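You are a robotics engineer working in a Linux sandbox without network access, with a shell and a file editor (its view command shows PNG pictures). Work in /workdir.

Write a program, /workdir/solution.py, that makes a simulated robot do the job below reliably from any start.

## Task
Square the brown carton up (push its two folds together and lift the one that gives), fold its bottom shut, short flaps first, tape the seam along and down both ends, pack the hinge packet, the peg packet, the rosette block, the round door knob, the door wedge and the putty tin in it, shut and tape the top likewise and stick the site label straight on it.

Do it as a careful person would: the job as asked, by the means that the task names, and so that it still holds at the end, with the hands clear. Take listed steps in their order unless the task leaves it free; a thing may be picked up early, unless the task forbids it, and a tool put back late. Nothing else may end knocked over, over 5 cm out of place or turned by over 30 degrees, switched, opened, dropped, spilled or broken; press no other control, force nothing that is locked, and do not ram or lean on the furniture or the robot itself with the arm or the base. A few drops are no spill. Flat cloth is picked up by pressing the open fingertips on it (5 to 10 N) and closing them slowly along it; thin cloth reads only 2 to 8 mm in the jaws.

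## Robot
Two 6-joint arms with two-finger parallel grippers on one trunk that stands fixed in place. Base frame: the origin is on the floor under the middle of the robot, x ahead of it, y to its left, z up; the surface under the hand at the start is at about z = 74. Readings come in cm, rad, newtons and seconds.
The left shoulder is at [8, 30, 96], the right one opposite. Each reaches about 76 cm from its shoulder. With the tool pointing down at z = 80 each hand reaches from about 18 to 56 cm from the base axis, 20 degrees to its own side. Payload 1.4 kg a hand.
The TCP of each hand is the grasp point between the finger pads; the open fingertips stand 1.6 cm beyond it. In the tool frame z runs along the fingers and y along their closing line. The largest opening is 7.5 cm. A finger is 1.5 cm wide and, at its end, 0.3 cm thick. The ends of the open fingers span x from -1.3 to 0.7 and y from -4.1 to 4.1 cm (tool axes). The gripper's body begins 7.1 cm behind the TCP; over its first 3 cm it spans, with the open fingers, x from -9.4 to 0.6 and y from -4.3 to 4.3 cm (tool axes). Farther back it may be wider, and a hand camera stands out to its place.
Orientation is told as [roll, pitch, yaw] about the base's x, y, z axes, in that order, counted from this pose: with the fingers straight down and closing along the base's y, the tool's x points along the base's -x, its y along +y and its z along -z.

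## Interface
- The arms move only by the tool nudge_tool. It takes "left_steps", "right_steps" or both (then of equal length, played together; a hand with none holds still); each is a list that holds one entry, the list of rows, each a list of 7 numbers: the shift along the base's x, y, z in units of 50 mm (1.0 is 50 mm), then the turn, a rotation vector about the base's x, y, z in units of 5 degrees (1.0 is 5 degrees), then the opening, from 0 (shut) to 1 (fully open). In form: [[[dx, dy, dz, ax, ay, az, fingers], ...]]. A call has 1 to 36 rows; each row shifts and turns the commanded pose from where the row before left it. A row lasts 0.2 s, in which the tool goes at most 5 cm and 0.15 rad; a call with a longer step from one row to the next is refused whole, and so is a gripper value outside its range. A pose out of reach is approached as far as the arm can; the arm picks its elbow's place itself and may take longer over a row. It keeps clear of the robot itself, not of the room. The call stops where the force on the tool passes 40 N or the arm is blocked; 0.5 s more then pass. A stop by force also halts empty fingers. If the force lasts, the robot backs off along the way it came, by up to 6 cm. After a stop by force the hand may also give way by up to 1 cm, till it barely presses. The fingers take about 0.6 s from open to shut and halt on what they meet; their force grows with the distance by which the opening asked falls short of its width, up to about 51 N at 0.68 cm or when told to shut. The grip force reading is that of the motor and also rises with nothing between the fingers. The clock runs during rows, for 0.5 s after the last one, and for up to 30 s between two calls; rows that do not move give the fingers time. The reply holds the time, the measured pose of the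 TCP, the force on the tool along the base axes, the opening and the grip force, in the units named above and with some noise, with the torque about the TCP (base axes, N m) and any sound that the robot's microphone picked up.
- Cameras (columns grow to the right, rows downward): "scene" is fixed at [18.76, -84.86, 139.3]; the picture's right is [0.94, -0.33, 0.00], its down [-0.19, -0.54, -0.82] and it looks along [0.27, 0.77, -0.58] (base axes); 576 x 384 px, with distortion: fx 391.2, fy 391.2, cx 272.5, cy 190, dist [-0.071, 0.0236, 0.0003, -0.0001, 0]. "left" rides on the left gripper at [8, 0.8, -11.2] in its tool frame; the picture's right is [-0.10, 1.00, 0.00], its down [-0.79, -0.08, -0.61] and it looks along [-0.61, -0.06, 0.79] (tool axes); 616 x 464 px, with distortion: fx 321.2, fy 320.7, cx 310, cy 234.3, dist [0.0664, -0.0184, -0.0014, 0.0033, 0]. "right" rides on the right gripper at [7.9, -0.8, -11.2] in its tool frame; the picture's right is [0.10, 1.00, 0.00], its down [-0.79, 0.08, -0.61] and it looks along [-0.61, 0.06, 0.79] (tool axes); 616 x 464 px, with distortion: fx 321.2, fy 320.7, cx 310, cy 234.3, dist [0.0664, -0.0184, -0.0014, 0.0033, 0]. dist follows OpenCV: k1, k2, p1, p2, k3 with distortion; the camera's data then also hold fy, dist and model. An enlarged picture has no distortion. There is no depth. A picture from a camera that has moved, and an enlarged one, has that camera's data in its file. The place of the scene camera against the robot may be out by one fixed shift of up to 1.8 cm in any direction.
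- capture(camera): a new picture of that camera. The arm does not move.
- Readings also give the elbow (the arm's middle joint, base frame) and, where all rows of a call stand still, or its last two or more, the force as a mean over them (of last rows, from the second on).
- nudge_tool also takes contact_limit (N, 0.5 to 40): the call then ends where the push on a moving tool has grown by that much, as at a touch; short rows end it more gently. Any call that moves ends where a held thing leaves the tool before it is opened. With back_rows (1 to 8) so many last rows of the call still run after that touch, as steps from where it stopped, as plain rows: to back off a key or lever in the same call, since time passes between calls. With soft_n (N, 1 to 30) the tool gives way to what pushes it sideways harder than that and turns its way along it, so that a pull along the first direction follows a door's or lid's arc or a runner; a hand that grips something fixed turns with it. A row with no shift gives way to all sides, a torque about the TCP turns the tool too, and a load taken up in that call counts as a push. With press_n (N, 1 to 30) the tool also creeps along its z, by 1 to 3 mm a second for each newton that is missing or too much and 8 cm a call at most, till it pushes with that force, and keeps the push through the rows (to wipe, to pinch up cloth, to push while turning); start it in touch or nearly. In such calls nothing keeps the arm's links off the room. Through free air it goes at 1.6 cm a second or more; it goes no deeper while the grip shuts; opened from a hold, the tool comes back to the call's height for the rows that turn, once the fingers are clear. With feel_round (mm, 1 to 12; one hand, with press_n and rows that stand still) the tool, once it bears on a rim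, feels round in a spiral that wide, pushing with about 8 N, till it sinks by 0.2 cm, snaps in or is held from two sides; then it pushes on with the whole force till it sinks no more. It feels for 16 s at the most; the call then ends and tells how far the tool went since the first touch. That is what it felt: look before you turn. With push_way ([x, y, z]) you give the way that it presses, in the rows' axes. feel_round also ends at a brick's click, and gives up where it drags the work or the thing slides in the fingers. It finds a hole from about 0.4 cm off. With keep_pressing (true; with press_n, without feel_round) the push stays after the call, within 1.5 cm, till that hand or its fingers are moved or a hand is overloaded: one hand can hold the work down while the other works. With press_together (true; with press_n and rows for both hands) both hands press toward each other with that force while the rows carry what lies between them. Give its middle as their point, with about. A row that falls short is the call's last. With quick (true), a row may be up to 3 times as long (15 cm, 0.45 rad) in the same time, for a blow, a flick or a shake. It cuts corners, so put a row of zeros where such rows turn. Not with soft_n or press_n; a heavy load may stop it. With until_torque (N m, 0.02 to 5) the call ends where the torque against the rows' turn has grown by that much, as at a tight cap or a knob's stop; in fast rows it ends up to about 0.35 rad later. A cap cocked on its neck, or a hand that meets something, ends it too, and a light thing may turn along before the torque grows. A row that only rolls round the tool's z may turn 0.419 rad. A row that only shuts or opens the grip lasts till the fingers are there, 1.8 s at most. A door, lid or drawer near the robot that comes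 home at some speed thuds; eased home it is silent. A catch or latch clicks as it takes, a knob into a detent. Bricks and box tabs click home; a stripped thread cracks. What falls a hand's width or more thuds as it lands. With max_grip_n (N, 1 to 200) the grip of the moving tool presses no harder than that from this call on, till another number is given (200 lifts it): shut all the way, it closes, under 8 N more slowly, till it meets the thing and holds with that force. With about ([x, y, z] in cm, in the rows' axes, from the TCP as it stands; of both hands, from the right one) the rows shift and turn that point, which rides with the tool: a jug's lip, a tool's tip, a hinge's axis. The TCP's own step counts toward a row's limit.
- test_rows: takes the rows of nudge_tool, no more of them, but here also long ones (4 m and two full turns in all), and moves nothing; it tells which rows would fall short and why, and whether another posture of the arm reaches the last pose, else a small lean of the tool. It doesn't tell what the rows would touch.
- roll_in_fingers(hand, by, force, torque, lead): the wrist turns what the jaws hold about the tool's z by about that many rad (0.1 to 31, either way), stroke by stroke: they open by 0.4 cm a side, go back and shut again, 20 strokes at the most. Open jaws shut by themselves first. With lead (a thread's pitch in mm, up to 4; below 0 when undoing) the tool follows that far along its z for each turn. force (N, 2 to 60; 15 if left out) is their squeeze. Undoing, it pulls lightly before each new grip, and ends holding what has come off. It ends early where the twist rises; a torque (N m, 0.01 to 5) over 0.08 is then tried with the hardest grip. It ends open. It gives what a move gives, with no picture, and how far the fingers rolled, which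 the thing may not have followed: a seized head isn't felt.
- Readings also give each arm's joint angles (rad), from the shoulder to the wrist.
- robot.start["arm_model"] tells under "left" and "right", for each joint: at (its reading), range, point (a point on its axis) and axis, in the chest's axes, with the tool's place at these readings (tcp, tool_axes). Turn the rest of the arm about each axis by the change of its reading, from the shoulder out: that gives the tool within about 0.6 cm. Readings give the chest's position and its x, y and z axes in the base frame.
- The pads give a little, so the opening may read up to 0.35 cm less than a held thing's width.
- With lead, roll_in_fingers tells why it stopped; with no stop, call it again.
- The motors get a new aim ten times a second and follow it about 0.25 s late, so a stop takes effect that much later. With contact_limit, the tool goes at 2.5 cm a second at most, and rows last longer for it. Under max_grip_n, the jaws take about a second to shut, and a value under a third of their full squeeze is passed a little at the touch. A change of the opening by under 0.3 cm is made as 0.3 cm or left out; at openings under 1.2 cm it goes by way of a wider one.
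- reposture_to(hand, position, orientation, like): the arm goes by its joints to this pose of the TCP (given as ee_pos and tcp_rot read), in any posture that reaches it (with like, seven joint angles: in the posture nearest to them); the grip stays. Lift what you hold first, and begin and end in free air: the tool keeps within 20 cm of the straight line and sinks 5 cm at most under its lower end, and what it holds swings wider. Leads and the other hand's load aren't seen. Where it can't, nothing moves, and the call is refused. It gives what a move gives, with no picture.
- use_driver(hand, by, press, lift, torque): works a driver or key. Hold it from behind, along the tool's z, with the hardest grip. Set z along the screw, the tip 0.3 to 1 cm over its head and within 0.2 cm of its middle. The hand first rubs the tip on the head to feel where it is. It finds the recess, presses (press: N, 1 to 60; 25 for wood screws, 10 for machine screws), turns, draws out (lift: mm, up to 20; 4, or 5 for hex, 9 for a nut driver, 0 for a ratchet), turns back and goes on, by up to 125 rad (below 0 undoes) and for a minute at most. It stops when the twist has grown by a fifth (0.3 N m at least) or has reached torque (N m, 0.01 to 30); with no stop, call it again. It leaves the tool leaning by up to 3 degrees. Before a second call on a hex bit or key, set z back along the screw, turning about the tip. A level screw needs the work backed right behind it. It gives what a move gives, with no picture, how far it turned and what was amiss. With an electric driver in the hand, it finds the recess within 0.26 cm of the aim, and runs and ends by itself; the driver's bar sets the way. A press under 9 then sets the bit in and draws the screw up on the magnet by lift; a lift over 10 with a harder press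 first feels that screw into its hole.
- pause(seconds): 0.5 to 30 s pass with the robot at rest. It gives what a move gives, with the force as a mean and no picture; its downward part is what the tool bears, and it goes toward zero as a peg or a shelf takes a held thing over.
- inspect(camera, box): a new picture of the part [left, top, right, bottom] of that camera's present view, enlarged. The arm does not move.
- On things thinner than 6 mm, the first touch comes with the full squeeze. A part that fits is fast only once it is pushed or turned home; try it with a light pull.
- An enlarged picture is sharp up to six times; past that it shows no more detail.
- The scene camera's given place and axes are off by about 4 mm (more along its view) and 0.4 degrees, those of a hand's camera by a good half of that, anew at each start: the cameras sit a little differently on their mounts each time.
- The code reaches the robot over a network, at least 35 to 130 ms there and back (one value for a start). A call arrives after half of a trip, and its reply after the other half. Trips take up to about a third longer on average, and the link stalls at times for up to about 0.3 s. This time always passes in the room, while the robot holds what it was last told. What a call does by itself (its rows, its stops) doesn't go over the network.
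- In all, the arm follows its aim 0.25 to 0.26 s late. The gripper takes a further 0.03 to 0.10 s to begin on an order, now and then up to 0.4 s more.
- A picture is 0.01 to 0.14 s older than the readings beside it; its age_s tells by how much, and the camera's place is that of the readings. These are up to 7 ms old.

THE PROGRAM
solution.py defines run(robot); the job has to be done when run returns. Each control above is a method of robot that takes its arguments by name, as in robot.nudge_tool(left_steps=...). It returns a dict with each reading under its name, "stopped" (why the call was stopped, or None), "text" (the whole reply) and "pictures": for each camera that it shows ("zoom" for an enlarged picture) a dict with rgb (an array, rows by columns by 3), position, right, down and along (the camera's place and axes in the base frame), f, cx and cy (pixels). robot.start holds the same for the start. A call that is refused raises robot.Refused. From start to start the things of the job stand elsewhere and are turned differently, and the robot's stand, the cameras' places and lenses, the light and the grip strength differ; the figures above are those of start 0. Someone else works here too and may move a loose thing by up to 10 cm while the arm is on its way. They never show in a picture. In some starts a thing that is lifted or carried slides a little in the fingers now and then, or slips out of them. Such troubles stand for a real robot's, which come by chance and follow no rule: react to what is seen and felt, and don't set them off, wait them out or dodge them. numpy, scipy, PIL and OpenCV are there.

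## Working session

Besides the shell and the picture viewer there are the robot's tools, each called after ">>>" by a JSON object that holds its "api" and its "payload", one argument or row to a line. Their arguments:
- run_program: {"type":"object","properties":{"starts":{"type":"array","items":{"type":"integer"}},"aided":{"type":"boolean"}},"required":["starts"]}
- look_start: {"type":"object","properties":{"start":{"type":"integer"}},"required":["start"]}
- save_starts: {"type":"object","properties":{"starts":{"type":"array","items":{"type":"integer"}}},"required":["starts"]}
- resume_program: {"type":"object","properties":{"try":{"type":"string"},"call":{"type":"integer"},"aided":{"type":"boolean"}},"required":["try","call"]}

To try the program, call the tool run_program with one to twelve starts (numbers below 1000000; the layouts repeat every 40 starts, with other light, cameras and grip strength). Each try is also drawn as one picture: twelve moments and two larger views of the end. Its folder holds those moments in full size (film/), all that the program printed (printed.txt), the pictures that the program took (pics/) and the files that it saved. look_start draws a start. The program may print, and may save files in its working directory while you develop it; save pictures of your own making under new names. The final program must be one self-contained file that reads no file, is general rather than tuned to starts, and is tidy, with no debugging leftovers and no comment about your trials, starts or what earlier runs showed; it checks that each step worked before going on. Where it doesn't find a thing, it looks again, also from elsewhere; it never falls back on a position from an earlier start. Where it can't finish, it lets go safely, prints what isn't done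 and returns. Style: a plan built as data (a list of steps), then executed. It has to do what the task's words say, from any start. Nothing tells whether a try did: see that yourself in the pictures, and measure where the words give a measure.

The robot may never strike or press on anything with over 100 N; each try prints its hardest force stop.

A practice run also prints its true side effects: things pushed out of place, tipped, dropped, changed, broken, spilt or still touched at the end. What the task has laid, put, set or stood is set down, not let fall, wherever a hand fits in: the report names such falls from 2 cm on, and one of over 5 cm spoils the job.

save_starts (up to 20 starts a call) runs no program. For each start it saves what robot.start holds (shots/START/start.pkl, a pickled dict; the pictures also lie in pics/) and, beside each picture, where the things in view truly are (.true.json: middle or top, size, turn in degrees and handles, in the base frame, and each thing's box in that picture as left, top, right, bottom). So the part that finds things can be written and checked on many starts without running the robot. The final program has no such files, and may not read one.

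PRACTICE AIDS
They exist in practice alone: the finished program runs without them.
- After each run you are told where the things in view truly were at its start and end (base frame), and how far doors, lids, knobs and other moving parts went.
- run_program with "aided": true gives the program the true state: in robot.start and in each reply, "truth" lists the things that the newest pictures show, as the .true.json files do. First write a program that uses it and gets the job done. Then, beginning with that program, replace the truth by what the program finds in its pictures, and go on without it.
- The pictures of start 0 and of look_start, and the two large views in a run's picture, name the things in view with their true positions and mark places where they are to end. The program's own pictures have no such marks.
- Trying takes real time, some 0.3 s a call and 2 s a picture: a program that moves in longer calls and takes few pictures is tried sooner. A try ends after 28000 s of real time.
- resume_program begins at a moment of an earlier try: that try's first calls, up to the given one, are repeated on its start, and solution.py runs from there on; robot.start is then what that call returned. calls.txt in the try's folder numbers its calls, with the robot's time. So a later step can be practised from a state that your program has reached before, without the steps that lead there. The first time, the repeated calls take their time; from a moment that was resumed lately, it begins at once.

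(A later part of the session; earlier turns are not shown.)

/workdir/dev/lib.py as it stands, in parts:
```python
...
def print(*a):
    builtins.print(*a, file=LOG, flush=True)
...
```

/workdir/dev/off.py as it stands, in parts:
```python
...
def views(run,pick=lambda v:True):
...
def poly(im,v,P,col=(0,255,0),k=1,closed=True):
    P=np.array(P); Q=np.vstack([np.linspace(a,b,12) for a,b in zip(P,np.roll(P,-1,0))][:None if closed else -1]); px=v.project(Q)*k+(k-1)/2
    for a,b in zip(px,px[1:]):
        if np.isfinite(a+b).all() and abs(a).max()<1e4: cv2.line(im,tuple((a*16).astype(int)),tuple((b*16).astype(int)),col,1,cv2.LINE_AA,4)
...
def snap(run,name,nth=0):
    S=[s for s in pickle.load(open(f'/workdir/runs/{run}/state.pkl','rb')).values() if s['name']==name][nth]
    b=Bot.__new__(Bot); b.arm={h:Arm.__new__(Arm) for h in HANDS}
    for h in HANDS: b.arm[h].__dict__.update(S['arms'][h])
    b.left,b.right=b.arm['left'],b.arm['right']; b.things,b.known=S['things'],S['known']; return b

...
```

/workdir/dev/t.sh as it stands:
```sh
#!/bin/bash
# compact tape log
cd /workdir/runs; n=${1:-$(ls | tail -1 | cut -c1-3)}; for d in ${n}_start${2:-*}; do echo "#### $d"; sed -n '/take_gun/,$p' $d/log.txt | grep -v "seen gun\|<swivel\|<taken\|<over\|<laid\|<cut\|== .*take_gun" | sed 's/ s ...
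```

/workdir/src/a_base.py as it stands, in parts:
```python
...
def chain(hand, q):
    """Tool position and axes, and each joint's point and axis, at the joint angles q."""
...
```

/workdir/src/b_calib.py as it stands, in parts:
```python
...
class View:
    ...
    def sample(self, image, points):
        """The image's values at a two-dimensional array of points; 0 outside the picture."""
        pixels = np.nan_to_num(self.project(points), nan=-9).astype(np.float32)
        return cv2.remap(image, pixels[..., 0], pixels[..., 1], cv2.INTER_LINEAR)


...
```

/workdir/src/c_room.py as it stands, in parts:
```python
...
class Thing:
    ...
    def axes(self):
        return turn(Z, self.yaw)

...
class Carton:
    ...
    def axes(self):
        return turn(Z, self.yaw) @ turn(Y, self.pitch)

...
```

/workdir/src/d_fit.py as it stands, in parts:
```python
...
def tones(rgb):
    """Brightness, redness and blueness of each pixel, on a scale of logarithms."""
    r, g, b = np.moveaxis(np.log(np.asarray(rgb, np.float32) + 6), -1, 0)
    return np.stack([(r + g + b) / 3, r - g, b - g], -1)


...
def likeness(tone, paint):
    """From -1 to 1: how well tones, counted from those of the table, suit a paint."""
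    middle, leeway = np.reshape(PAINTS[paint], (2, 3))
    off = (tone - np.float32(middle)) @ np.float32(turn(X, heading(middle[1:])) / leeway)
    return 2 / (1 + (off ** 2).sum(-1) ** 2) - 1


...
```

```bash
cd /workdir && sed -n '/== 7 true_up/,$p' runs/091_start0/log.txt | cut -c1-190 | grep -v "^\[ *-\?[0-9]"; ls runs/091_start0 runs/091_start0/film; ls runs/091_start0/pics | tail -5
```

```text
== 7 true_up t=202.5 call=110 cpu=2
   <over> t=215 xy=[38.6  0. ] yaw=4 skew=-2 up=[164 164   2   1] lo=[0 0 0 0] op 7.5 7.46
   seen xy=[38.9  0.5] yaw=4 skew=-1 up=[ 97 101   3   0] m=0.17[  0.37   0.83 190.92] | err [0.2 0.4] 0 sk 0 fl [1 5 3 0] lo [0 0 0 0]
== 8 fold_short_flaps t=220.6 call=117 cpu=2
   <pinch> t=230 xy=[38.4 -0.1] yaw=3 skew=-2 up=[96 95 -1  0] lo=[0 0 0 0] op 0.27 0.27
   <48> t=232 xy=[38.3 -5.7] yaw=-1 skew=-2 up=[96 95 46 47] lo=[0 0 0 0] op 0.27 0.27
   <near> t=234 xy=[38.3 -5.8] yaw=-1 skew=-2 up=[96 95 59 47] lo=[0 0 0 0] op 0.27 0.27
   <trap> t=235 xy=[38.2 -5.8] yaw=-1 skew=-2 up=[96 95 60 56] lo=[0 0 0 0] op 0.27 0.34
   <out> t=237 xy=[37.7 -5.6] yaw=-0 skew=-2 up=[96 95 60 56] lo=[0 0 0 0] op 0.94 0.34
   <straddle> t=243 xy=[37.6 -5.5] yaw=0 skew=-2 up=[96 95 73 64] lo=[0 0 0 0] op 5.7 0.27
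   <right out> t=246 xy=[37.6 -6.2] yaw=1 skew=-2 up=[96 95 78 67] lo=[0 0 0 0] DZ=0.6 TILT=4 op 5.68 0.83
   seen xy=[37.6 -7.2] yaw=0 skew=-2 up=[90 90 90 91] m=0.20[ 0.38  0.95 70.85] | err [ 0.2 -0.1] -0 sk -0 fl [-6 -5 -1  2] lo [0 0 0 0]
== 9 fold_long_flaps t=250.4 call=132 cpu=1
   seen gun [ 25.4 -64. ] 11 m=0.19[ 0.42  0.79 64.05] | err [ 0.5 -0.3] 3
   seen gun [ 24.9 -64. ] 10 m=0.08[ 0.3   0.69 38.86] | err [ 0.1 -0.3] 2
   <taken> t=266  centre err [-0.1  0.2  0. ] rot [ 0. -0. -1.]
== 10 take_gun t=267.8 call=143 cpu=1
   sight 0.53 -1.4 0.2
   <sight> t=276  centre err [-0.1 -0.   1.2] rot [-0.  2. -1.] roller [ -0.4 -15.4   2.9] P [ 0. -0.  1.] xy=[37.4 -7.1] yaw=1 skew=-2 up=[96 90 90 89] lo=[0 0 0 0]
   <roll> t=280  centre err [1.3 0.1 0.8] rot [-1.  3. -0.] roller [  0.1 -14.7  -7.9] P [1. 0. 0.] xy=[37.4 -7.2] yaw=1 skew=-2 up=[96 90 90 89] lo=[0 0 0 0]
   <roll> t=282  centre err [1.3 0.3 1. ] rot [-1.  3.  0.] roller [ -0.  -13.5  -7.8] P [-1.  5.  2.] xy=[37.4 -7.1] yaw=1 skew=-2 up=[96 90 90 89] lo=[0 0 0 0]
   !! t=284 heard: rip || 
   <roll> t=284  centre err [1.3 0.4 1. ] rot [-1.  3.  1.] roller [  0.4 -13.6  -3.8] P [-1.  5.  1.] xy=[37.4 -6.7] yaw=1 skew=-2 up=[96 90 90 90] lo=[0 0 0 0]
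   !! t=285 heard: rip || 
   <roll> t=285  centre err [1.3 0.3 1.1] rot [-0.  3.  0.] roller [  0.1 -13.3  -2.8] P [-1.  4.  1.] xy=[37.3 -6.5] yaw=0 skew=-2 up=[97 90 90 90] lo=[0 0 0 0] DZ=0.4 TILT=3
   <roll> t=286  centre err [1.3 0.3 1.1] rot [-0.  3.  0.] roller [ -0.1 -13.4  -2. ] P [-0.  5.  0.] xy=[37.3 -6.5] yaw=0 skew=-2 up=[97 90 90 90] lo=[0 0 0 0] DZ=0.4 TILT=3
   <roll> t=288  centre err [1.2 0.3 1.1] rot [-1.  3.  1.] roller [  0.1 -13.4  -1.2] P [-1.  4.  1.] xy=[37.3 -6.5] yaw=0 skew=-2 up=[97 90 90 90] lo=[0 0 0 0] DZ=0.4 TILT=3
   !! t=289 heard: rip || 
   <roll> t=289  centre err [1.3 0.3 1.1] rot [-1.  3.  0.] roller [ -0.  -13.3  -0.9] P [-3.  4.  3.] xy=[37.3 -6.5] yaw=0 skew=-2 up=[97 90 90 90] lo=[0 0 0 0] DZ=0.4 TILT=3
   <roll> t=290  centre err [1.3 0.3 1.1] rot [-1.  3.  1.] roller [  0.  -13.3  -0.2] P [-3.  4.  3.] xy=[37.3 -6.4] yaw=0 skew=-2 up=[97 90 90 90] lo=[0 0 0 0] DZ=0.4 TILT=3
   <roll> t=291  centre err [1.3 0.3 1.1] rot [-1.  3.  1.] roller [ -0.  -13.3   0.7] P [-3.  3.  3.] xy=[37.3 -6.3] yaw=0 skew=-2 up=[98 90 91 90] lo=[0 0 0 0] DZ=0.5 TILT=3
   !! t=292 heard: rip || 
   <roll> t=292  centre err [1.2 0.  1.1] rot [-1.  3.  0.] roller [-0.6 -9.1  2.7] P [-4. -2.  3.] xy=[37.3 -6.5] yaw=0 skew=-2 up=[98 90 91 90] lo=[0 0 0 0] DZ=0.4 TILT=3
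   !! t=297 heard: snap, rip || 
   <roll> t=297  centre err [0.9 0.1 0.8] rot [-1.  4.  0.] roller [ 0.8 -5.3  0.9] P [ 1.  0. -8.] xy=[37.3 -7.2] yaw=0 skew=-2 up=[99 90 91 90] lo=[0 0 0 0]
   !! t=300 heard: rip || 
   <roll> t=300  centre err [0.8 0.1 1. ] rot [-1.  4.  1.] roller [0.7 0.1 1. ] P [-1.  1. -8.] xy=[37.3 -7.2] yaw=0 skew=-2 up=[100  90  91  90] lo=[0 0 0 0]
   !! t=312 heard: rip, rip, snap || 
   <end> t=312  centre err [1.2 0.  1. ] rot [-1.  4.  1.] roller [ 0.3 14.8  0. ] P [-0. -0.  0.] xy=[37.4 -8.3] yaw=1 skew=-2 up=[101  95  91  90] lo=[0 0 0 0]
== 11 lay_tape t=311.6 call=164 cpu=0
   <cut> t=314  centre err [1.2 0.  1. ] rot [-1.  3.  1.] roller [ 0.1 16.4 -1.9] P [ 1.  0. -0.] xy=[37.4 -8.3] yaw=1 skew=-2 up=[101  95  91  90] lo=[0 0 0 0]
   <cut> t=316  centre err [1.3 0.  0.9] rot [-1.  3.  1.] roller [ 0.1 16.4 -2.7] P [ 1.  0. -0.] xy=[37.4 -8.3] yaw=1 skew=-2 up=[101  95  91  90] lo=[0 0 0 0]
   <cut> t=317  centre err [1.2 0.  0.9] rot [-1.  4.  1.] roller [ 0.5 17.  -2.6] P [ 1.  0. -1.] xy=[37.4 -8.3] yaw=1 skew=-2 up=[101  95  91  90] lo=[0 0 0 0]
   <cut> t=318  centre err [1.2 0.1 0.9] rot [-1.  4.  1.] roller [ 0.7 17.3 -2.7] P [ 2.  1. -3.] xy=[37.4 -8.3] yaw=1 skew=-2 up=[101  95  91  90] lo=[0 0 0 0]
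   <cut> t=319  centre err [ 1.1 -0.   0.9] rot [-1.  4.  0.] roller [ 0.9 18.  -2.5] P [ 2.  1. -3.] xy=[37.4 -8.3] yaw=1 skew=-2 up=[101  95  91  90] lo=[0 0 0 0]
   <cut> t=320  centre err [1.1 0.  0.8] rot [-1.  4.  1.] roller [ 1.3 18.5 -2.5] P [ 2.  1. -5.] xy=[37.4 -8.3] yaw=1 skew=-2 up=[101  95  91  90] lo=[0 0 0 0]
   <cut> t=326  centre err [ 1.4 -0.1  1.1] rot [-1.  3.  1.] roller [ 0.1 17.6 -2. ] P [-0. -0.  0.] xy=[37.4 -8.3] yaw=1 skew=-2 up=[101  95  91  90] lo=[0 0 0 0]
   <cut> t=327  centre err [ 1.2 -0.1  1.1] rot [-1.  3.  1.] roller [ 0.3 17.9 -1.9] P [-0. -0. -0.] xy=[37.4 -8.3] yaw=1 skew=-2 up=[100  95  91  90] lo=[0 0 0 0]
   <cut> t=328  centre err [ 1.2 -0.1  1.1] rot [-1.  3.  1.] roller [ 0.5 18.5 -1.7] P [ 0.  0. -1.] xy=[37.4 -8.3] yaw=1 skew=-2 up=[100  95  91  90] lo=[0 0 0 0]
   <cut> t=329  centre err [ 1.1 -0.1  1. ] rot [-1.  4.  1.] roller [ 1.  19.  -1.5] P [ 1.  1. -2.] xy=[37.4 -8.3] yaw=1 skew=-2 up=[100  95  91  90] lo=[0 0 0 0]
   <cut> t=330  centre err [ 1.1 -0.1  1. ] rot [-1.  3.  1.] roller [ 1.2 19.5 -1.3] P [ 1.  1. -3.] xy=[37.4 -8.3] yaw=1 skew=-2 up=[100  95  91  90] lo=[0 0 0 0]
   <cut> t=332  centre err [ 1.1 -0.1  1. ] rot [-1.  3.  0.] roller [ 1.4 20.1 -1. ] P [ 1.  2. -4.] xy=[37.4 -8.3] yaw=1 skew=-2 up=[100  95  91  90] lo=[0 0 0 0]
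   <cut> t=337  centre err [ 1.3 -0.1  1.1] rot [-1.  3.  1.] roller [ 0.1 16.5 -1.4] P [-0. -0.  0.] xy=[37.4 -8.3] yaw=1 skew=-2 up=[100  95  91  90] lo=[0 0 0 0]
   <cut> t=338  centre err [ 1.3 -0.1  1.1] rot [-0.  3.  1.] roller [ 0.3 16.9 -1.2] P [ 0.  0. -1.] xy=[37.4 -8.3] yaw=1 skew=-2 up=[100  95  91  90] lo=[0 0 0 0]
   <cut> t=339  centre err [ 1.2 -0.1  1. ] rot [-1.  3.  0.] roller [ 0.8 17.4 -0.8] P [ 1.  1. -2.] xy=[37.4 -8.3] yaw=1 skew=-2 up=[100  95  91  90] lo=[0 0 0 0]
   <cut> t=340  centre err [ 1.2 -0.2  1. ] rot [-1.  3.  0.] roller [ 1.  17.8 -0.6] P [ 1.  2. -3.] xy=[37.4 -8.3] yaw=1 skew=-2 up=[99 95 91 90] lo=[0 0 0 0]
   <cut> t=342  centre err [ 1.1 -0.1  1. ] rot [-1.  3.  1.] roller [ 1.4 18.2 -0.4] P [ 1.  2. -4.] xy=[37.4 -8.3] yaw=1 skew=-2 up=[99 95 91 90] lo=[0 0 0 0]
   <cut> t=343  centre err [ 1.1 -0.1  0.9] rot [-1.  4.  1.] roller [ 1.8 18.7  0. ] P [ 2.  3. -5.] xy=[37.4 -8.3] yaw=1 skew=-2 up=[99 95 91 90] lo=[0 0 0 0]
FAILED in 12 cut_tape t=345 Trouble('the tape is not cut')  | require:29 < cut_tape:1716
[fail] t=345 l p=[19.1 48.2 98.7] dp=[-0.3 -0.1 -0.2] dR=[-0.  0.  1.] P=[ 0.4 -0.5  1.5] op=4.74 q=[-50 -15 116  65  90 -20] lag=[ 0 -1  0 -1  1  0]
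[fail] t=345 r p=[ 37.3  -4.4 111.4] dp=[-0.1 -0.1  0.4] dR=[ 3. -1. -0.] P=[-1.2 -0.9  0.5] op=2.18 q=[ 58 -13 133 -33 148  25] lag=[ 0 -1 -3 -3  0  0]
runs/091_start0:
calls.txt
film
film.png
index.pkl
log.txt
pics
printed.txt
solution.py
state.pkl
views.pkl

runs/091_start0/film:
00_0s.png
01_25s.png
02_44s.png
03_80s.png
04_100s.png
05_122s.png
06_145s.png
07_174s.png
08_212s.png
09_274s.png
10_325s.png
11_345s.png
165_right.png
176_left.json
176_left.png
222_scene.json
222_scene.png
```

View /workdir/runs/091_start0/pics/222_scene.png

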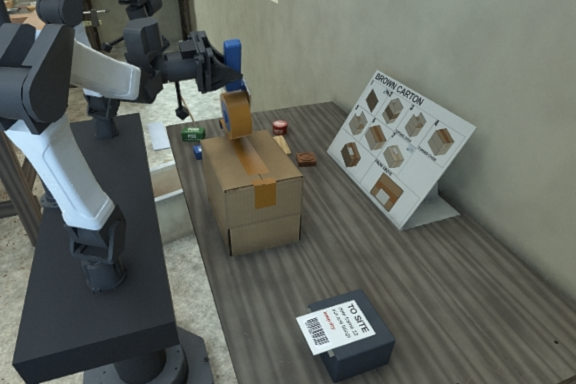

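```bash
cd /workdir; cat runs/091_start0/printed.txt | head -30
```

```text
(no output)
```

```bash
cd /workdir && python3 -c "
from PIL import Image
a=Image.open('runs/091_start0/pics/222_scene.png').crop((190,110,330,230)).resize((840,720),Image.LANCZOS)
b=Image.open('runs/091_start0/film/11_345s.png'); print(b.size)
a.save('tmp/m.png')"; ls -la runs/091_start0/film.png; python3 -c "
from PIL import Image
a=Image.open('/workdir/runs/091_start0/film.png'); print(a.size)"
```

```text
(640, 400)
-rw-r--r-- 1 agent agent 1507816 Jan  1  1970 runs/091_start0/film.png
(1280, 1000)
```

View /workdir/tmp/m.png

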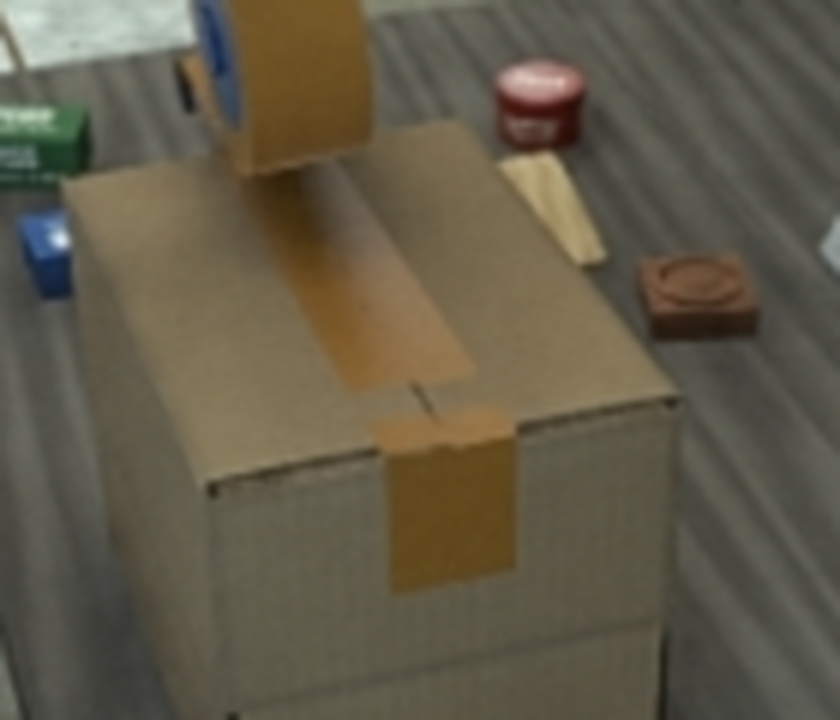

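```bash
cd /workdir && cat dev/off.py; cat dev/truth.py; sed -n 1,60p src/b_calib.py; ls runs/091_start0/pics/*.png | tail -12
```

```text
"""offline: from off import *  -> all of src + views(run)"""
import sys,glob,pickle,os,json,time,numpy as np
np.set_printoptions(precision=2,suppress=True,linewidth=170,legacy='1.25')
exec(''.join(open(f).read() for f in sorted(glob.glob('/workdir/src/*.py'))))
def note(*a): print(*a)
import types
SOL = sys.modules['sol'] = types.ModuleType('sol')
for _c in (Thing, Carton): _c.__module__ = 'sol'; setattr(SOL, _c.__name__, _c)
def views(run,pick=lambda v:True):
    d=f'/workdir/runs/{run}'; D=pickle.load(open(d+'/views.pkl','rb'))
    if not os.path.exists(d+'/sums.pkl'): pickle.dump({int(cv2.imread(f).sum()):f for f in glob.glob(d+'/pics/*.png')},open(d+'/sums.pkl','wb'))
    S=pickle.load(open(d+'/sums.pkl','rb')); out=[]
    for w in D['views']:
        v=View.__new__(View); v.__dict__.update(w)
        if not pick(v) or v.sum not in S: continue
        v.file=S[v.sum]; v.rgb=cv2.imread(v.file)[...,::-1].copy(); v.free=np.full(v.rgb.shape[:2],255,np.uint8)
        v.maps={}
        if v.camera in HANDS: cv2.fillPoly(v.free,[FINGER_OUTLINE],0)
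        if hasattr(v,'table'): v.hide_arms()
        out.append(v)
    return out,D
def mont(ims,cols,width,f='/workdir/tmp/m.png'):
    ims=[cv2.resize(i if i.ndim==3 else cv2.cvtColor(i,cv2.COLOR_GRAY2RGB),(width,int(width*ims[0].shape[0]/ims[0].shape[1])),interpolation=cv2.INTER_AREA) for i in ims]; ims+=[ims[0]*0]*(-len(ims)%cols)
    cv2.imwrite(f,np.vstack([np.hstack(ims[i:i+cols]) for i in range(0,len(ims),cols)])[...,::-1])
def recal(run):
    """survey views of a run, calibrated afresh (cached)"""
    V,D=views(run); f=f'/workdir/runs/{run}/cal.pkl'; V=V[:22]
    if not os.path.exists(f):
        for v in V: v.eye,v.axes=v.given
        found,_=adjust(V[1:]); V[0].correct(None,found['scene'][1]); pickle.dump((found,[(v.eye,v.axes) for v in V]),open(f,'wb'))
    found,P=pickle.load(open(f,'rb'))
    for v,p in zip(V,P): v.eye,v.axes=p; v.arms={h:(q+found[h][0],o) for h,(q,o) in v.arms.items()}
    return V,D
def poly(im,v,P,col=(0,255,0),k=1,closed=True):
    P=np.array(P); Q=np.vstack([np.linspace(a,b,12) for a,b in zip(P,np.roll(P,-1,0))][:None if closed else -1]); px=v.project(Q)*k+(k-1)/2
    for a,b in zip(px,px[1:]):
        if np.isfinite(a+b).all() and abs(a).max()<1e4: cv2.line(im,tuple((a*16).astype(int)),tuple((b*16).astype(int)),col,1,cv2.LINE_AA,4)
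def drawblock(im,v,t,col=(0,255,0),k=1):
    C=lambda z:[t.centre+t.axes@(t.size/2*vec(a,b,z)) for a,b in((1,1),(1,-1),(-1,-1),(-1,1))]
    poly(im,v,C(1),col,k); poly(im,v,C(-1),col,k)
    for a,b in zip(C(1),C(-1)): poly(im,v,[a,b],col,k,False)
def snap(run,name,nth=0):
    S=[s for s in pickle.load(open(f'/workdir/runs/{run}/state.pkl','rb')).values() if s['name']==name][nth]
    b=Bot.__new__(Bot); b.arm={h:Arm.__new__(Arm) for h in HANDS}
    for h in HANDS: b.arm[h].__dict__.update(S['arms'][h])
    b.left,b.right=b.arm['left'],b.arm['right']; b.things,b.known=S['things'],S['known']; return b

def draw(v,things,col=(0,255,0),im=None):
    im=(v.rgb*np.where(v.free>0,1,.6)[...,None]).astype(np.uint8) if im is None else im
    for t in things:
        pr=Probe(t); w,_,o=pr.weights(t,v,[]); P=v.project(pr.points(t)[:len(w)])
        for p,oo in zip(P[w>0],o[w>0]): cv2.circle(im,tuple((p*16).astype(int)),16,col if oo else (255,0,255),-1,cv2.LINE_AA,4)
    return im


# ================================================================ DEV: truth stand-ins
def true_carton(P, like):
    return true_carton_(P.fresh, like) or true_carton_(P.truth, like)
def true_carton_(T, like):
    """Carton from the truth, labelled like the expected one."""
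    T = {tuple(n.split()[2:]): t for n, t in T.items() if n.startswith('brown carton') and 'inside' not in n}
    sk = [t['now'] if 'back' not in n else 180 - t['now'] for n, t in T.items() if n[-1:] == ('wall',)]
    skew = (np.mean(sk) if sk else like.skew + 90) - 90
    names = ('left', 'right', 'front', 'back')
    ang = lambda end: [T[(w, end, 'flap')]['now'] if (w, end, 'flap') in T else np.nan for w in names]
    c = Carton((0, 0), 0, 0, skew, np.nan_to_num(ang('bottom')), np.nan_to_num(ang('top')))
    own = c.own_panels().mean(1)
    keys = [('left', 'wall'), ('right', 'wall'), (), ('back', 'wall')] + [(w, e, 'flap') for e in ('bottom', 'top') for w in names]
    use = [i for i, k in enumerate(keys) if k in T]
    if len(use) < 3: return None
    A, B = own[use], np.array([T[keys[i]]['centre'] for i in use])
    C = Rotation.align_vectors(B - B.mean(0), A - A.mean(0))[0].as_matrix(); m = B.mean(0) - C @ A.mean(0)
    best = None
    for F, order in ((np.eye(3), [0, 1, 2, 3]), (np.diag([-1., -1, 1]), [1, 0, 3, 2]), (np.diag([-1., 1, -1]), [0, 1, 3, 2]), (np.diag([1., -1, -1]), [1, 0, 2, 3])):
        fit = np.trace(like.axes.T @ C @ F)
        if best is None or fit > best[0]: best = (fit, F, order)
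    _, F, order = best; C = C @ F; flip = F[2, 2] < 0
    up, lo = [np.array(ang(e))[order] for e in (('top', 'bottom') if flip else ('bottom', 'top'))]
    out = Carton(m, heading(C[:, 1]) - 90, like.pitch, -skew if flip else skew, np.where(np.isnan(up), like.upper, up), np.where(np.isnan(lo), like.lower, lo))
    out.yaw = wrap(out.yaw)
    return out, m[2] - out.centre[2], np.degrees(norm(rotvec(out.axes.T @ C)))
def tell(c, dz=0, tilt=0):
    return f'xy={c.place[:2].round(1)} yaw={c.yaw:.0f} skew={c.skew:.0f} up={c.upper.round().astype(int)} lo={c.lower.round().astype(int)}' + (f' DZ={dz:.1f} TILT={tilt:.0f}' if abs(dz) > .3 or tilt > 2.5 else '')
def spy(bot, tag, hands=()):
    if DRY: return
    r = true_carton(bot.robot, bot.things['carton']) if bot.robot.truth else None
    note(f'   <{tag}> t={bot.robot.t:.0f}', tell(to_robot(bot, r[0]), *r[1:]) if r else '', 'op', bot.left.opening, bot.right.opening)
    if hands: show(bot, tag, hands)
ALIAS = {'gun': 'blue tape gun', 'feeder': 'site label'}
def true_thing(T, name):
    t = T.get(ALIAS.get(name, name))
    if not t: return None
    p = vec(*t['centre'])
    if name == 'feeder': return Thing(SIZES[name], p + turn(Z, t['yaw'] + 90) @ X, t['yaw'] + 90, name=name)
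    return Thing(SIZES[name], p, t['yaw'], t['foot_top_z'][0], name=name)
def to_robot(bot, t):
    tf = bot.known.get('tf', NONE); F = turn(Z, tf[2])
    if isinstance(t, Carton): return t.but(place=F @ t.place + vec(*tf[:2], 0), yaw=t.yaw + tf[2])
    return Thing(t.size, F @ t.centre + vec(*tf[:2], 0), t.yaw + tf[2], t.foot, t.name)
def seen(bot, name, thing, merit, views=()):
    for v in views: v.expect, v.found, v.name = bot.things[name], thing, name
    s, P = '', bot.robot
    if name == 'carton':
        r = true_carton(P, thing) if P.truth else None
        if not r and 'brown carton' in P.truth and not views:
            c = P.truth['brown carton']; r = Carton(vec(*c['centre']) + 8.5 * turn(Z, c['yaw']) @ X, c['yaw'] + 90, -90, -88), 0, 0
        if r and 'tf' not in bot.known:
            d = wrap(thing.yaw - r[0].yaw); bot.known['tf'] = np.r_[(thing.place - turn(Z, d) @ r[0].place)[:2], d]; note('tf', bot.known['tf'], 'edges', np.round(bot.known['edges']))
        if r:
            t = to_robot(bot, r[0]); s = f' | err {(thing.place - t.place)[:2].round(1)} {wrap(thing.yaw - t.yaw):.0f} sk {thing.skew - t.skew:.0f} fl {(thing.upper - t.upper).round().astype(int)} lo {t.lower.round().astype(int)}' + (f' DZ={r[1]:.1f} TILT={r[2]:.0f}' if abs(r[1]) > .3 or r[2] > 2.5 else '')
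        return note(f'   seen {tell(thing).split(" lo=")[0]} m={merit:.2f}{getattr(merit, "parts", "")}{s}')
    t = true_thing(P.truth, name)
    if t:
        t = to_robot(bot, t); e = thing.centre - t.centre; a = wrap(thing.yaw - t.yaw, TURNS.get(name, 360) or 1e-3); s = f' | err {e[:2].round(1)} {a:.0f}'
        if not views and norm(e) < 1 and abs(a) < 5 and merit > 0.03: return
    elif not views and merit > 0.03: return
    note(f'   seen {name} {thing.centre[:2].round(1)} {thing.yaw:.0f} m={merit:.2f}{getattr(merit, "parts", "")}{s}')
def spy_gun(bot, tag):
    if DRY or 'blue tape gun' not in bot.robot.truth: return
    g = bot.robot.truth['blue tape gun']; tf = bot.known['tf']; M = lambda p: turn(Z, tf[2]) @ vec(*p) + vec(*tf[:2], 0); c = M(g['centre']); fresh = '' if 'blue tape gun' in bot.robot.fresh else 'STALE'
    if 'gun' in bot.things: return note(f'   <{tag}>', fresh, 'off', (c - bot.things['gun'].centre).round(1), 'yaw', wrap(g['yaw'] + tf[2] - bot.things['gun'].yaw), 'tilt', g['tilt'])
    p, R = bot.right.pose(); shift, axes = bot.known['gun in hand']; G = R @ axes; o = p + R @ shift
    d = M(g['handles'][0]) - c; r = np.cross(unit(G @ vec(-9.3, -1.74, 0)), unit(d)); true = c + spin(r) @ G @ ROLLER
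    t = true_carton(bot.robot, bot.things['carton']); box = to_robot(bot, t[0]); top = level(box.centre, bot.things['carton'].centre[2]) + (WALL + CARD) * Z
    note(f'   <{tag}> t={bot.robot.t:.0f}', fresh, 'centre err', (G.T @ (c - o)).round(1), 'rot', np.degrees(G.T @ r).round(), *(('roller', (box.axes.T @ (true - top)).round(1), 'P', bot.right.felt().round(), tell(to_robot(bot, t[0]), *t[1:])) if G[2, 0] < -.7 else ()))
def spy_item(bot, name, tag, want):
    P = bot.robot
    if DRY or name not in P.truth: return
    t = to_robot(bot, true_thing(P.truth, name)); F = want.axes if TURNS[name] else np.eye(3)
    note(f'   <{tag}> t={P.t:.0f}', name[:5], '' if name in P.fresh else 'STALE', 'err', ((t.centre - want.centre) @ np.eye(3))[:2].round(1), 'dz', t.foot - want.foot, 'yaw', round(wrap(t.yaw - want.yaw, TURNS[name] or 1e-3)), 'tilt', P.truth[name].get('tilt'), 'op', bot.left.opening)
def spy_label(bot, tag, box=None):
    if DRY: return
    P = bot.robot
    if not P.truth: return
    p, R = bot.right.pose(); c = P.capture(camera='scene')['pictures']['scene']; d = p - vec(*c['position']); z = d @ vec(*c['along'])
    u, v = c['cx'] + c['f'] * (d @ vec(*c['right'])) / z, c['cy'] + c['f'] * (d @ vec(*c['down'])) / z; w = 14 * c['f'] / z
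    try: P.inspect(camera='scene', box=[int(max(0, u - w)), int(max(0, v - w * .7)), int(min(575, u + w)), int(min(383, v + w * .7))])
    except Exception as e: note(e)
    P.capture(camera='right'); t = P.truth.get('site label'); tf = bot.known.get('tf', NONE)
    note(f'   <{tag}> t={P.t:.0f} tips', bot.right.tips().round(1), 'op', bot.right.opening, *(((turn(Z, tf[2]) @ vec(*t['centre']) + vec(*tf[:2], 0)).round(1), 'yaw', t['yaw'] + 90 + tf[2], 'tilt', t['tilt'], t['foot_top_z'], t['size'], '' if 'site label' in P.fresh else 'STALE') if t else ()))


# ---------------------------------------------------------------- pictures

FINGER_OUTLINE = np.array([(0, 464), (40, 340), (200, 170), (245, 170), (250, 335), (375, 335), (375, 160),
                           (425, 160), (616, 330), (616, 464)])


class View:
    """A picture from a hand, with the place and axes of its camera."""

    def __init__(self, camera, picture, arms):
        self.camera, self.rgb, self.table = camera, np.ascontiguousarray(picture['rgb']), arms[camera].table
        self.lens = np.array([[picture['f'], 0, picture['cx']], [0, picture.get('fy', picture['f']), picture['cy']],
                              [0, 0, 1.0]])
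        self.distortion = np.array(picture.get('dist', np.zeros(5)), float)
        axes = np.column_stack([picture[k] for k in ('right', 'down', 'along')])
        self.given = (np.array(picture['position'], float), Rotation.from_matrix(axes).as_matrix())
        self.eye, self.axes = self.given
        self.read = joints(camera, *arms[camera].read_at)[0]
        self.arms = {h: (arm.angles(), arm.opening) for h, arm in arms.items()}
        self.free = np.full(self.rgb.shape[:2], 255, np.uint8)
        self.maps = {}
        cv2.fillPoly(self.free, [FINGER_OUTLINE], 0)
        self.correct(arms[camera].offset, arms[camera].mount)
        self.hide_arms()

    def hide_arms(self):
        for hand, (q, opening) in self.arms.items():
            spheres = body(hand, q, opening)
            if hand == self.camera:
                spheres = spheres[np.r_[:2 * len(FINGER) * (opening < 7), -18:0]]
            for ball in spheres:
                ray = ball[:3] - self.eye
                aside = frame(ray, self.axes[:, 0] + 0.01)[:, :2] @ [cos(line(0, 330, 12)), sin(line(0, 330, 12))]
                rim = self.project(ball[:3] + (ball[3] + 0.5) * aside.T)
                rim = rim[np.isfinite(rim[:, 0])]
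                if len(rim) > 2:
                    cv2.fillConvexPoly(self.free, cv2.convexHull(np.int32(rim)), 0)

    def blurred(self, kind, width, pixels):
        """At the pixels: the picture's edges, or its likeness to a paint, blurred over a width."""
        if kind not in self.maps:
            self.maps[kind] = [edge_field(self) if kind == 'edges' else
                               likeness(cv2.GaussianBlur(tones(self.rgb), (0, 0), 1) - self.table, kind) * (self.free > 0)]
            self.maps[kind] += [cv2.pyrDown(self.maps[kind][0])]
            self.maps[kind] += [cv2.pyrDown(self.maps[kind][1])]
        coarse = int(np.clip(np.log2(width / 1.5), 0, 2))
        image = cv2.GaussianBlur(self.maps[kind][coarse], (0, 0), width / 2 ** coarse)
        return cv2.remap(image, np.ascontiguousarray(pixels / 2 ** coarse), None, cv2.INTER_LINEAR)

    def correct(self, offset, mount):
        """Sets the camera right; returns how it shifts and turns with each joint's offset and with its mount."""
        p0, R0 = chain(self.camera, self.read)[:2]
        p, R, points, ways = chain(self.camera, self.read + offset)
        eye, axes = p + R @ R0.T @ (self.given[0] - p0), R @ R0.T @ self.given[1]
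        self.eye, self.axes = eye + axes @ mount[:3], spin(axes @ mount[3:]) @ axes
        return np.hstack([np.vstack([np.cross(ways, eye - points).T, ways.T]), np.kron(np.eye(2), axes)])

    def project(self, points):
runs/091_start0/pics/105_right.png
runs/091_start0/pics/121_left.png
runs/091_start0/pics/122_right.png
runs/091_start0/pics/135_left.png
runs/091_start0/pics/136_right.png
runs/091_start0/pics/143_left.png
runs/091_start0/pics/144_right.png
runs/091_start0/pics/160_right.png
runs/091_start0/pics/163_right.png
runs/091_start0/pics/165_right.png
runs/091_start0/pics/176_left.png
runs/091_start0/pics/222_scene.png
```

```bash
cd /workdir && cat > tmp/sr.py <<'E'
import sys; sys.path.insert(0,'dev')
from off import *
V,D=views('091_start0',lambda v:v.tag=='lay_tape'); v=V[0]
b=snap('091_start0','take_gun'); shift,axes=b.known['gun in hand']
p,R=chain('right',v.arms['right'][0])[:2]
steps = np.arange(-60, 61) / 10
grid = p + (b.right.point + steps[:, None, None] * axes[:, 0] + steps[:, None] * axes[:, 2]) @ R.T
rgb=v.sample(v.rgb,grid); like=likeness(tones(rgb)-v.table,'orange')
im=v.rgb.copy(); poly(im,v,[grid[48,37],grid[48,83],grid[72,83],grid[72,37]])
print(v.eye, p+R@b.right.point)
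a=cv2.resize(rgb.astype(np.uint8),(464,464),interpolation=cv2.INTER_NEAREST); l=cv2.resize(np.clip(like*255,0,255).astype(np.uint8),(464,464),interpolation=cv2.INTER_NEAREST)
cv2.imwrite('tmp/m.png',np.hstack([im,a,np.dstack([l]*3)])[...,::-1])
E
python3 tmp/sr.py
```

```text
[39.79 17.18 97.07] [ 37.84 -22.72  95.85]
```

View /workdir/tmp/m.png

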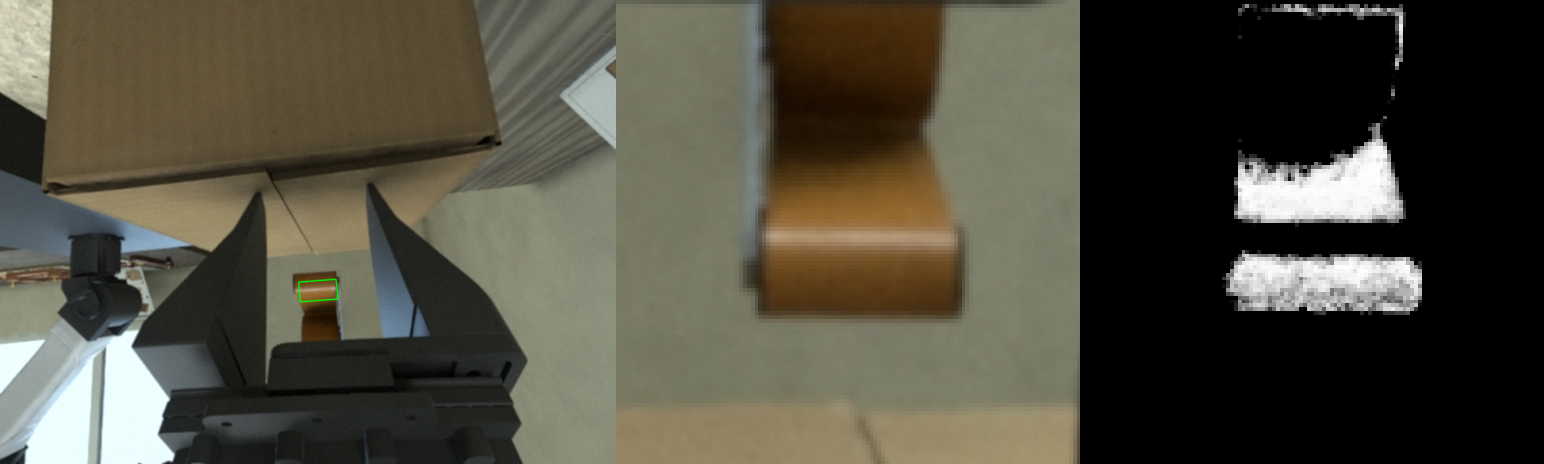

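```bash
cd /workdir && ls runs | tail -40 | tr '\n' ' '; echo; for r in 080 081 083 084; do for d in runs/${r}_*; do echo "#### $d"; grep -c snap $d/log.txt; done; done; sed -n '/^def lay_tape/,/^def cut_tape/p' runs/081*/solution.py | head -50; dev/t.sh 080 | head -70
```

```text
068_start0 069_start1 070_start1 071_start1 072_start0 072_start1 072_start7 073_start7 074_start0 074_start1 074_start7 075_start0 075_start7 076_start0 076_start1 076_start7 077_start1 078_start1 079_start1 080_start1 081_start1 082_start1 083_start1 084_start1 085_start1 086_start0 086_start2 086_start3 087_start1 088_start0 089_start0 090_start0 091_start0 091_start12 091_start14 091_start3 091_start4 091_start5 091_start7 091_start9 
#### runs/080_start1
2
#### runs/081_start1
2
#### runs/083_start1
22
#### runs/084_start1
0
def lay_tape(bot):
    """Rolls a strip up the right end wall and along the whole seam; the left hand makes way once the tape holds."""
    along = bot.things['carton'].axes[:, 1]

    def roll(*stages, **options):
        bot.go('right', *[rolling(bot, *stage) for stage in stages], **options)

    travel(bot, right=rolling(bot, -16, 2, 8)[:3])
    roll((-15, -6, 8), step=1.5, settle=2)
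    spy_gun(bot, 'near')
    bot.heard = ''
    roll((-13.4, -6, 8), (-13.4, -6, 8, 5.5 * along), step=0.5, rest=2)
    roll((-13.4, -2.6, 8, 5.5 * along), (-13.4, -1.4, 8, 2.5 * along), (-13.6, -0.4, 8), step=0.6)
    spy_gun(bot, 'up')
    roll((-13.4, 1.8, 5), (-11.2, 2, 0), step=0.8, settle=1)
    roll((-11.2, 1.2, 0), (-11.2, 1.2, 0, -8 * Z), step=0.4, rest=1)
    spy_gun(bot, 'land'); show(bot, 'land', ['right'])
    roll((-1, 1.2, 0, along - 8 * Z), step=0.8)
    spy_gun(bot, 'top')
    require('rip' in bot.heard, 'no tape has come off the roll')
    p, R = bot.left.aim
    bot.go('left', (None, None, None, NONE), (p + 3 * Z,), step=1)
    bot.go('left', (p + 5 * Z + 10 * along,), *swing('left', (p + 5 * Z + 10 * along, R), posture('left', ASIDE), 3), step=4.5)
    roll((10.5, 1.2, 5, along - 7 * Z), (12, 1.2, 8, along - 5 * Z), (13.2, 1.4, 10), step=1)
    spy_gun(bot, 'end')


def cut_tape(bot):
#### 080_start1

 <near> r [ 0.4 -14.8 -4.5] rip
[touch] t=678 r p=[ 40.9 -24.3 99.9] dp=[-0.1 0.3 0.1] dR=[ 1. -1. 1.] P=[ 3.2 6.1 -1.6] op=2.17 q=[ 16 -21 166 -56 107 8] rip
[up] t=680 r p=[ 40.8 -22.1 107.5] dp=[-0.2 2.6 2.7] dR=[ 8. -5. 5.] P=[ 1.7 1.8 -1.3] op=2.17 q=[ 18 -32 157 -40 104 14] lag
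 <up> r [ 1.2 -8.3 3.9] rip, rip, rip
 <top> r [-0.3 -1.3 0.8] rip, rip
 <end> r [ 0.2 13.6 2. ]
== 24 lay_tape t=698.2 call=285 cpu=0 snap
== 25 cut_tape t=710.4 call=293 cpu=0
 seen xy=[41.4 -4.7] yaw=-1
== 26 lay_gun_by t=734.6 call=301 cpu=2
 seen xy=[43.1 -4.2] yaw=105
 seen xy=[44. -4.5] yaw=2
== 27 turn_round t=762.7 call=315 cpu=3
== 28 hold_down t=769.3 call=319 cpu=0
 <near> r [ 0.3 -14.4 -4.5] rip
[touch] t=800 r p=[ 44.6 -24.1 99.9] dp=[-0.2 0. 0.2] dR=[ 1. -1. -0.] P=[ 1.1 5.9 -0.1] op=2.17 q=[ 12 -10 160 -61 100 9] rip
[up] t=802 r p=[ 44.3 -20.9 106.9] dp=[-0.4 3.2 2.2] dR=[ 8. -4. 6.] P=[-3. -1.7 2.7] op=2.17 q=[ 14 -21 152 -45 96 16] lag
 <up> r [ 0.4 -7.5 3.5] rip, rip
 <top> r [-0.3 -1. 0.8] rip, rip
 <end> r [ 0.4 13.9 2.2]
== 30 lay_tape t=820.9 call=338 cpu=0 snap
== 31 cut_tape t=833.2 call=346 cpu=0
 seen xy=[43.9 -4.8] yaw=2
== 32 lay_gun_by t=857.9 call=354 cpu=2
== 33 return_gun t=889.5 call=373 cpu=2
```

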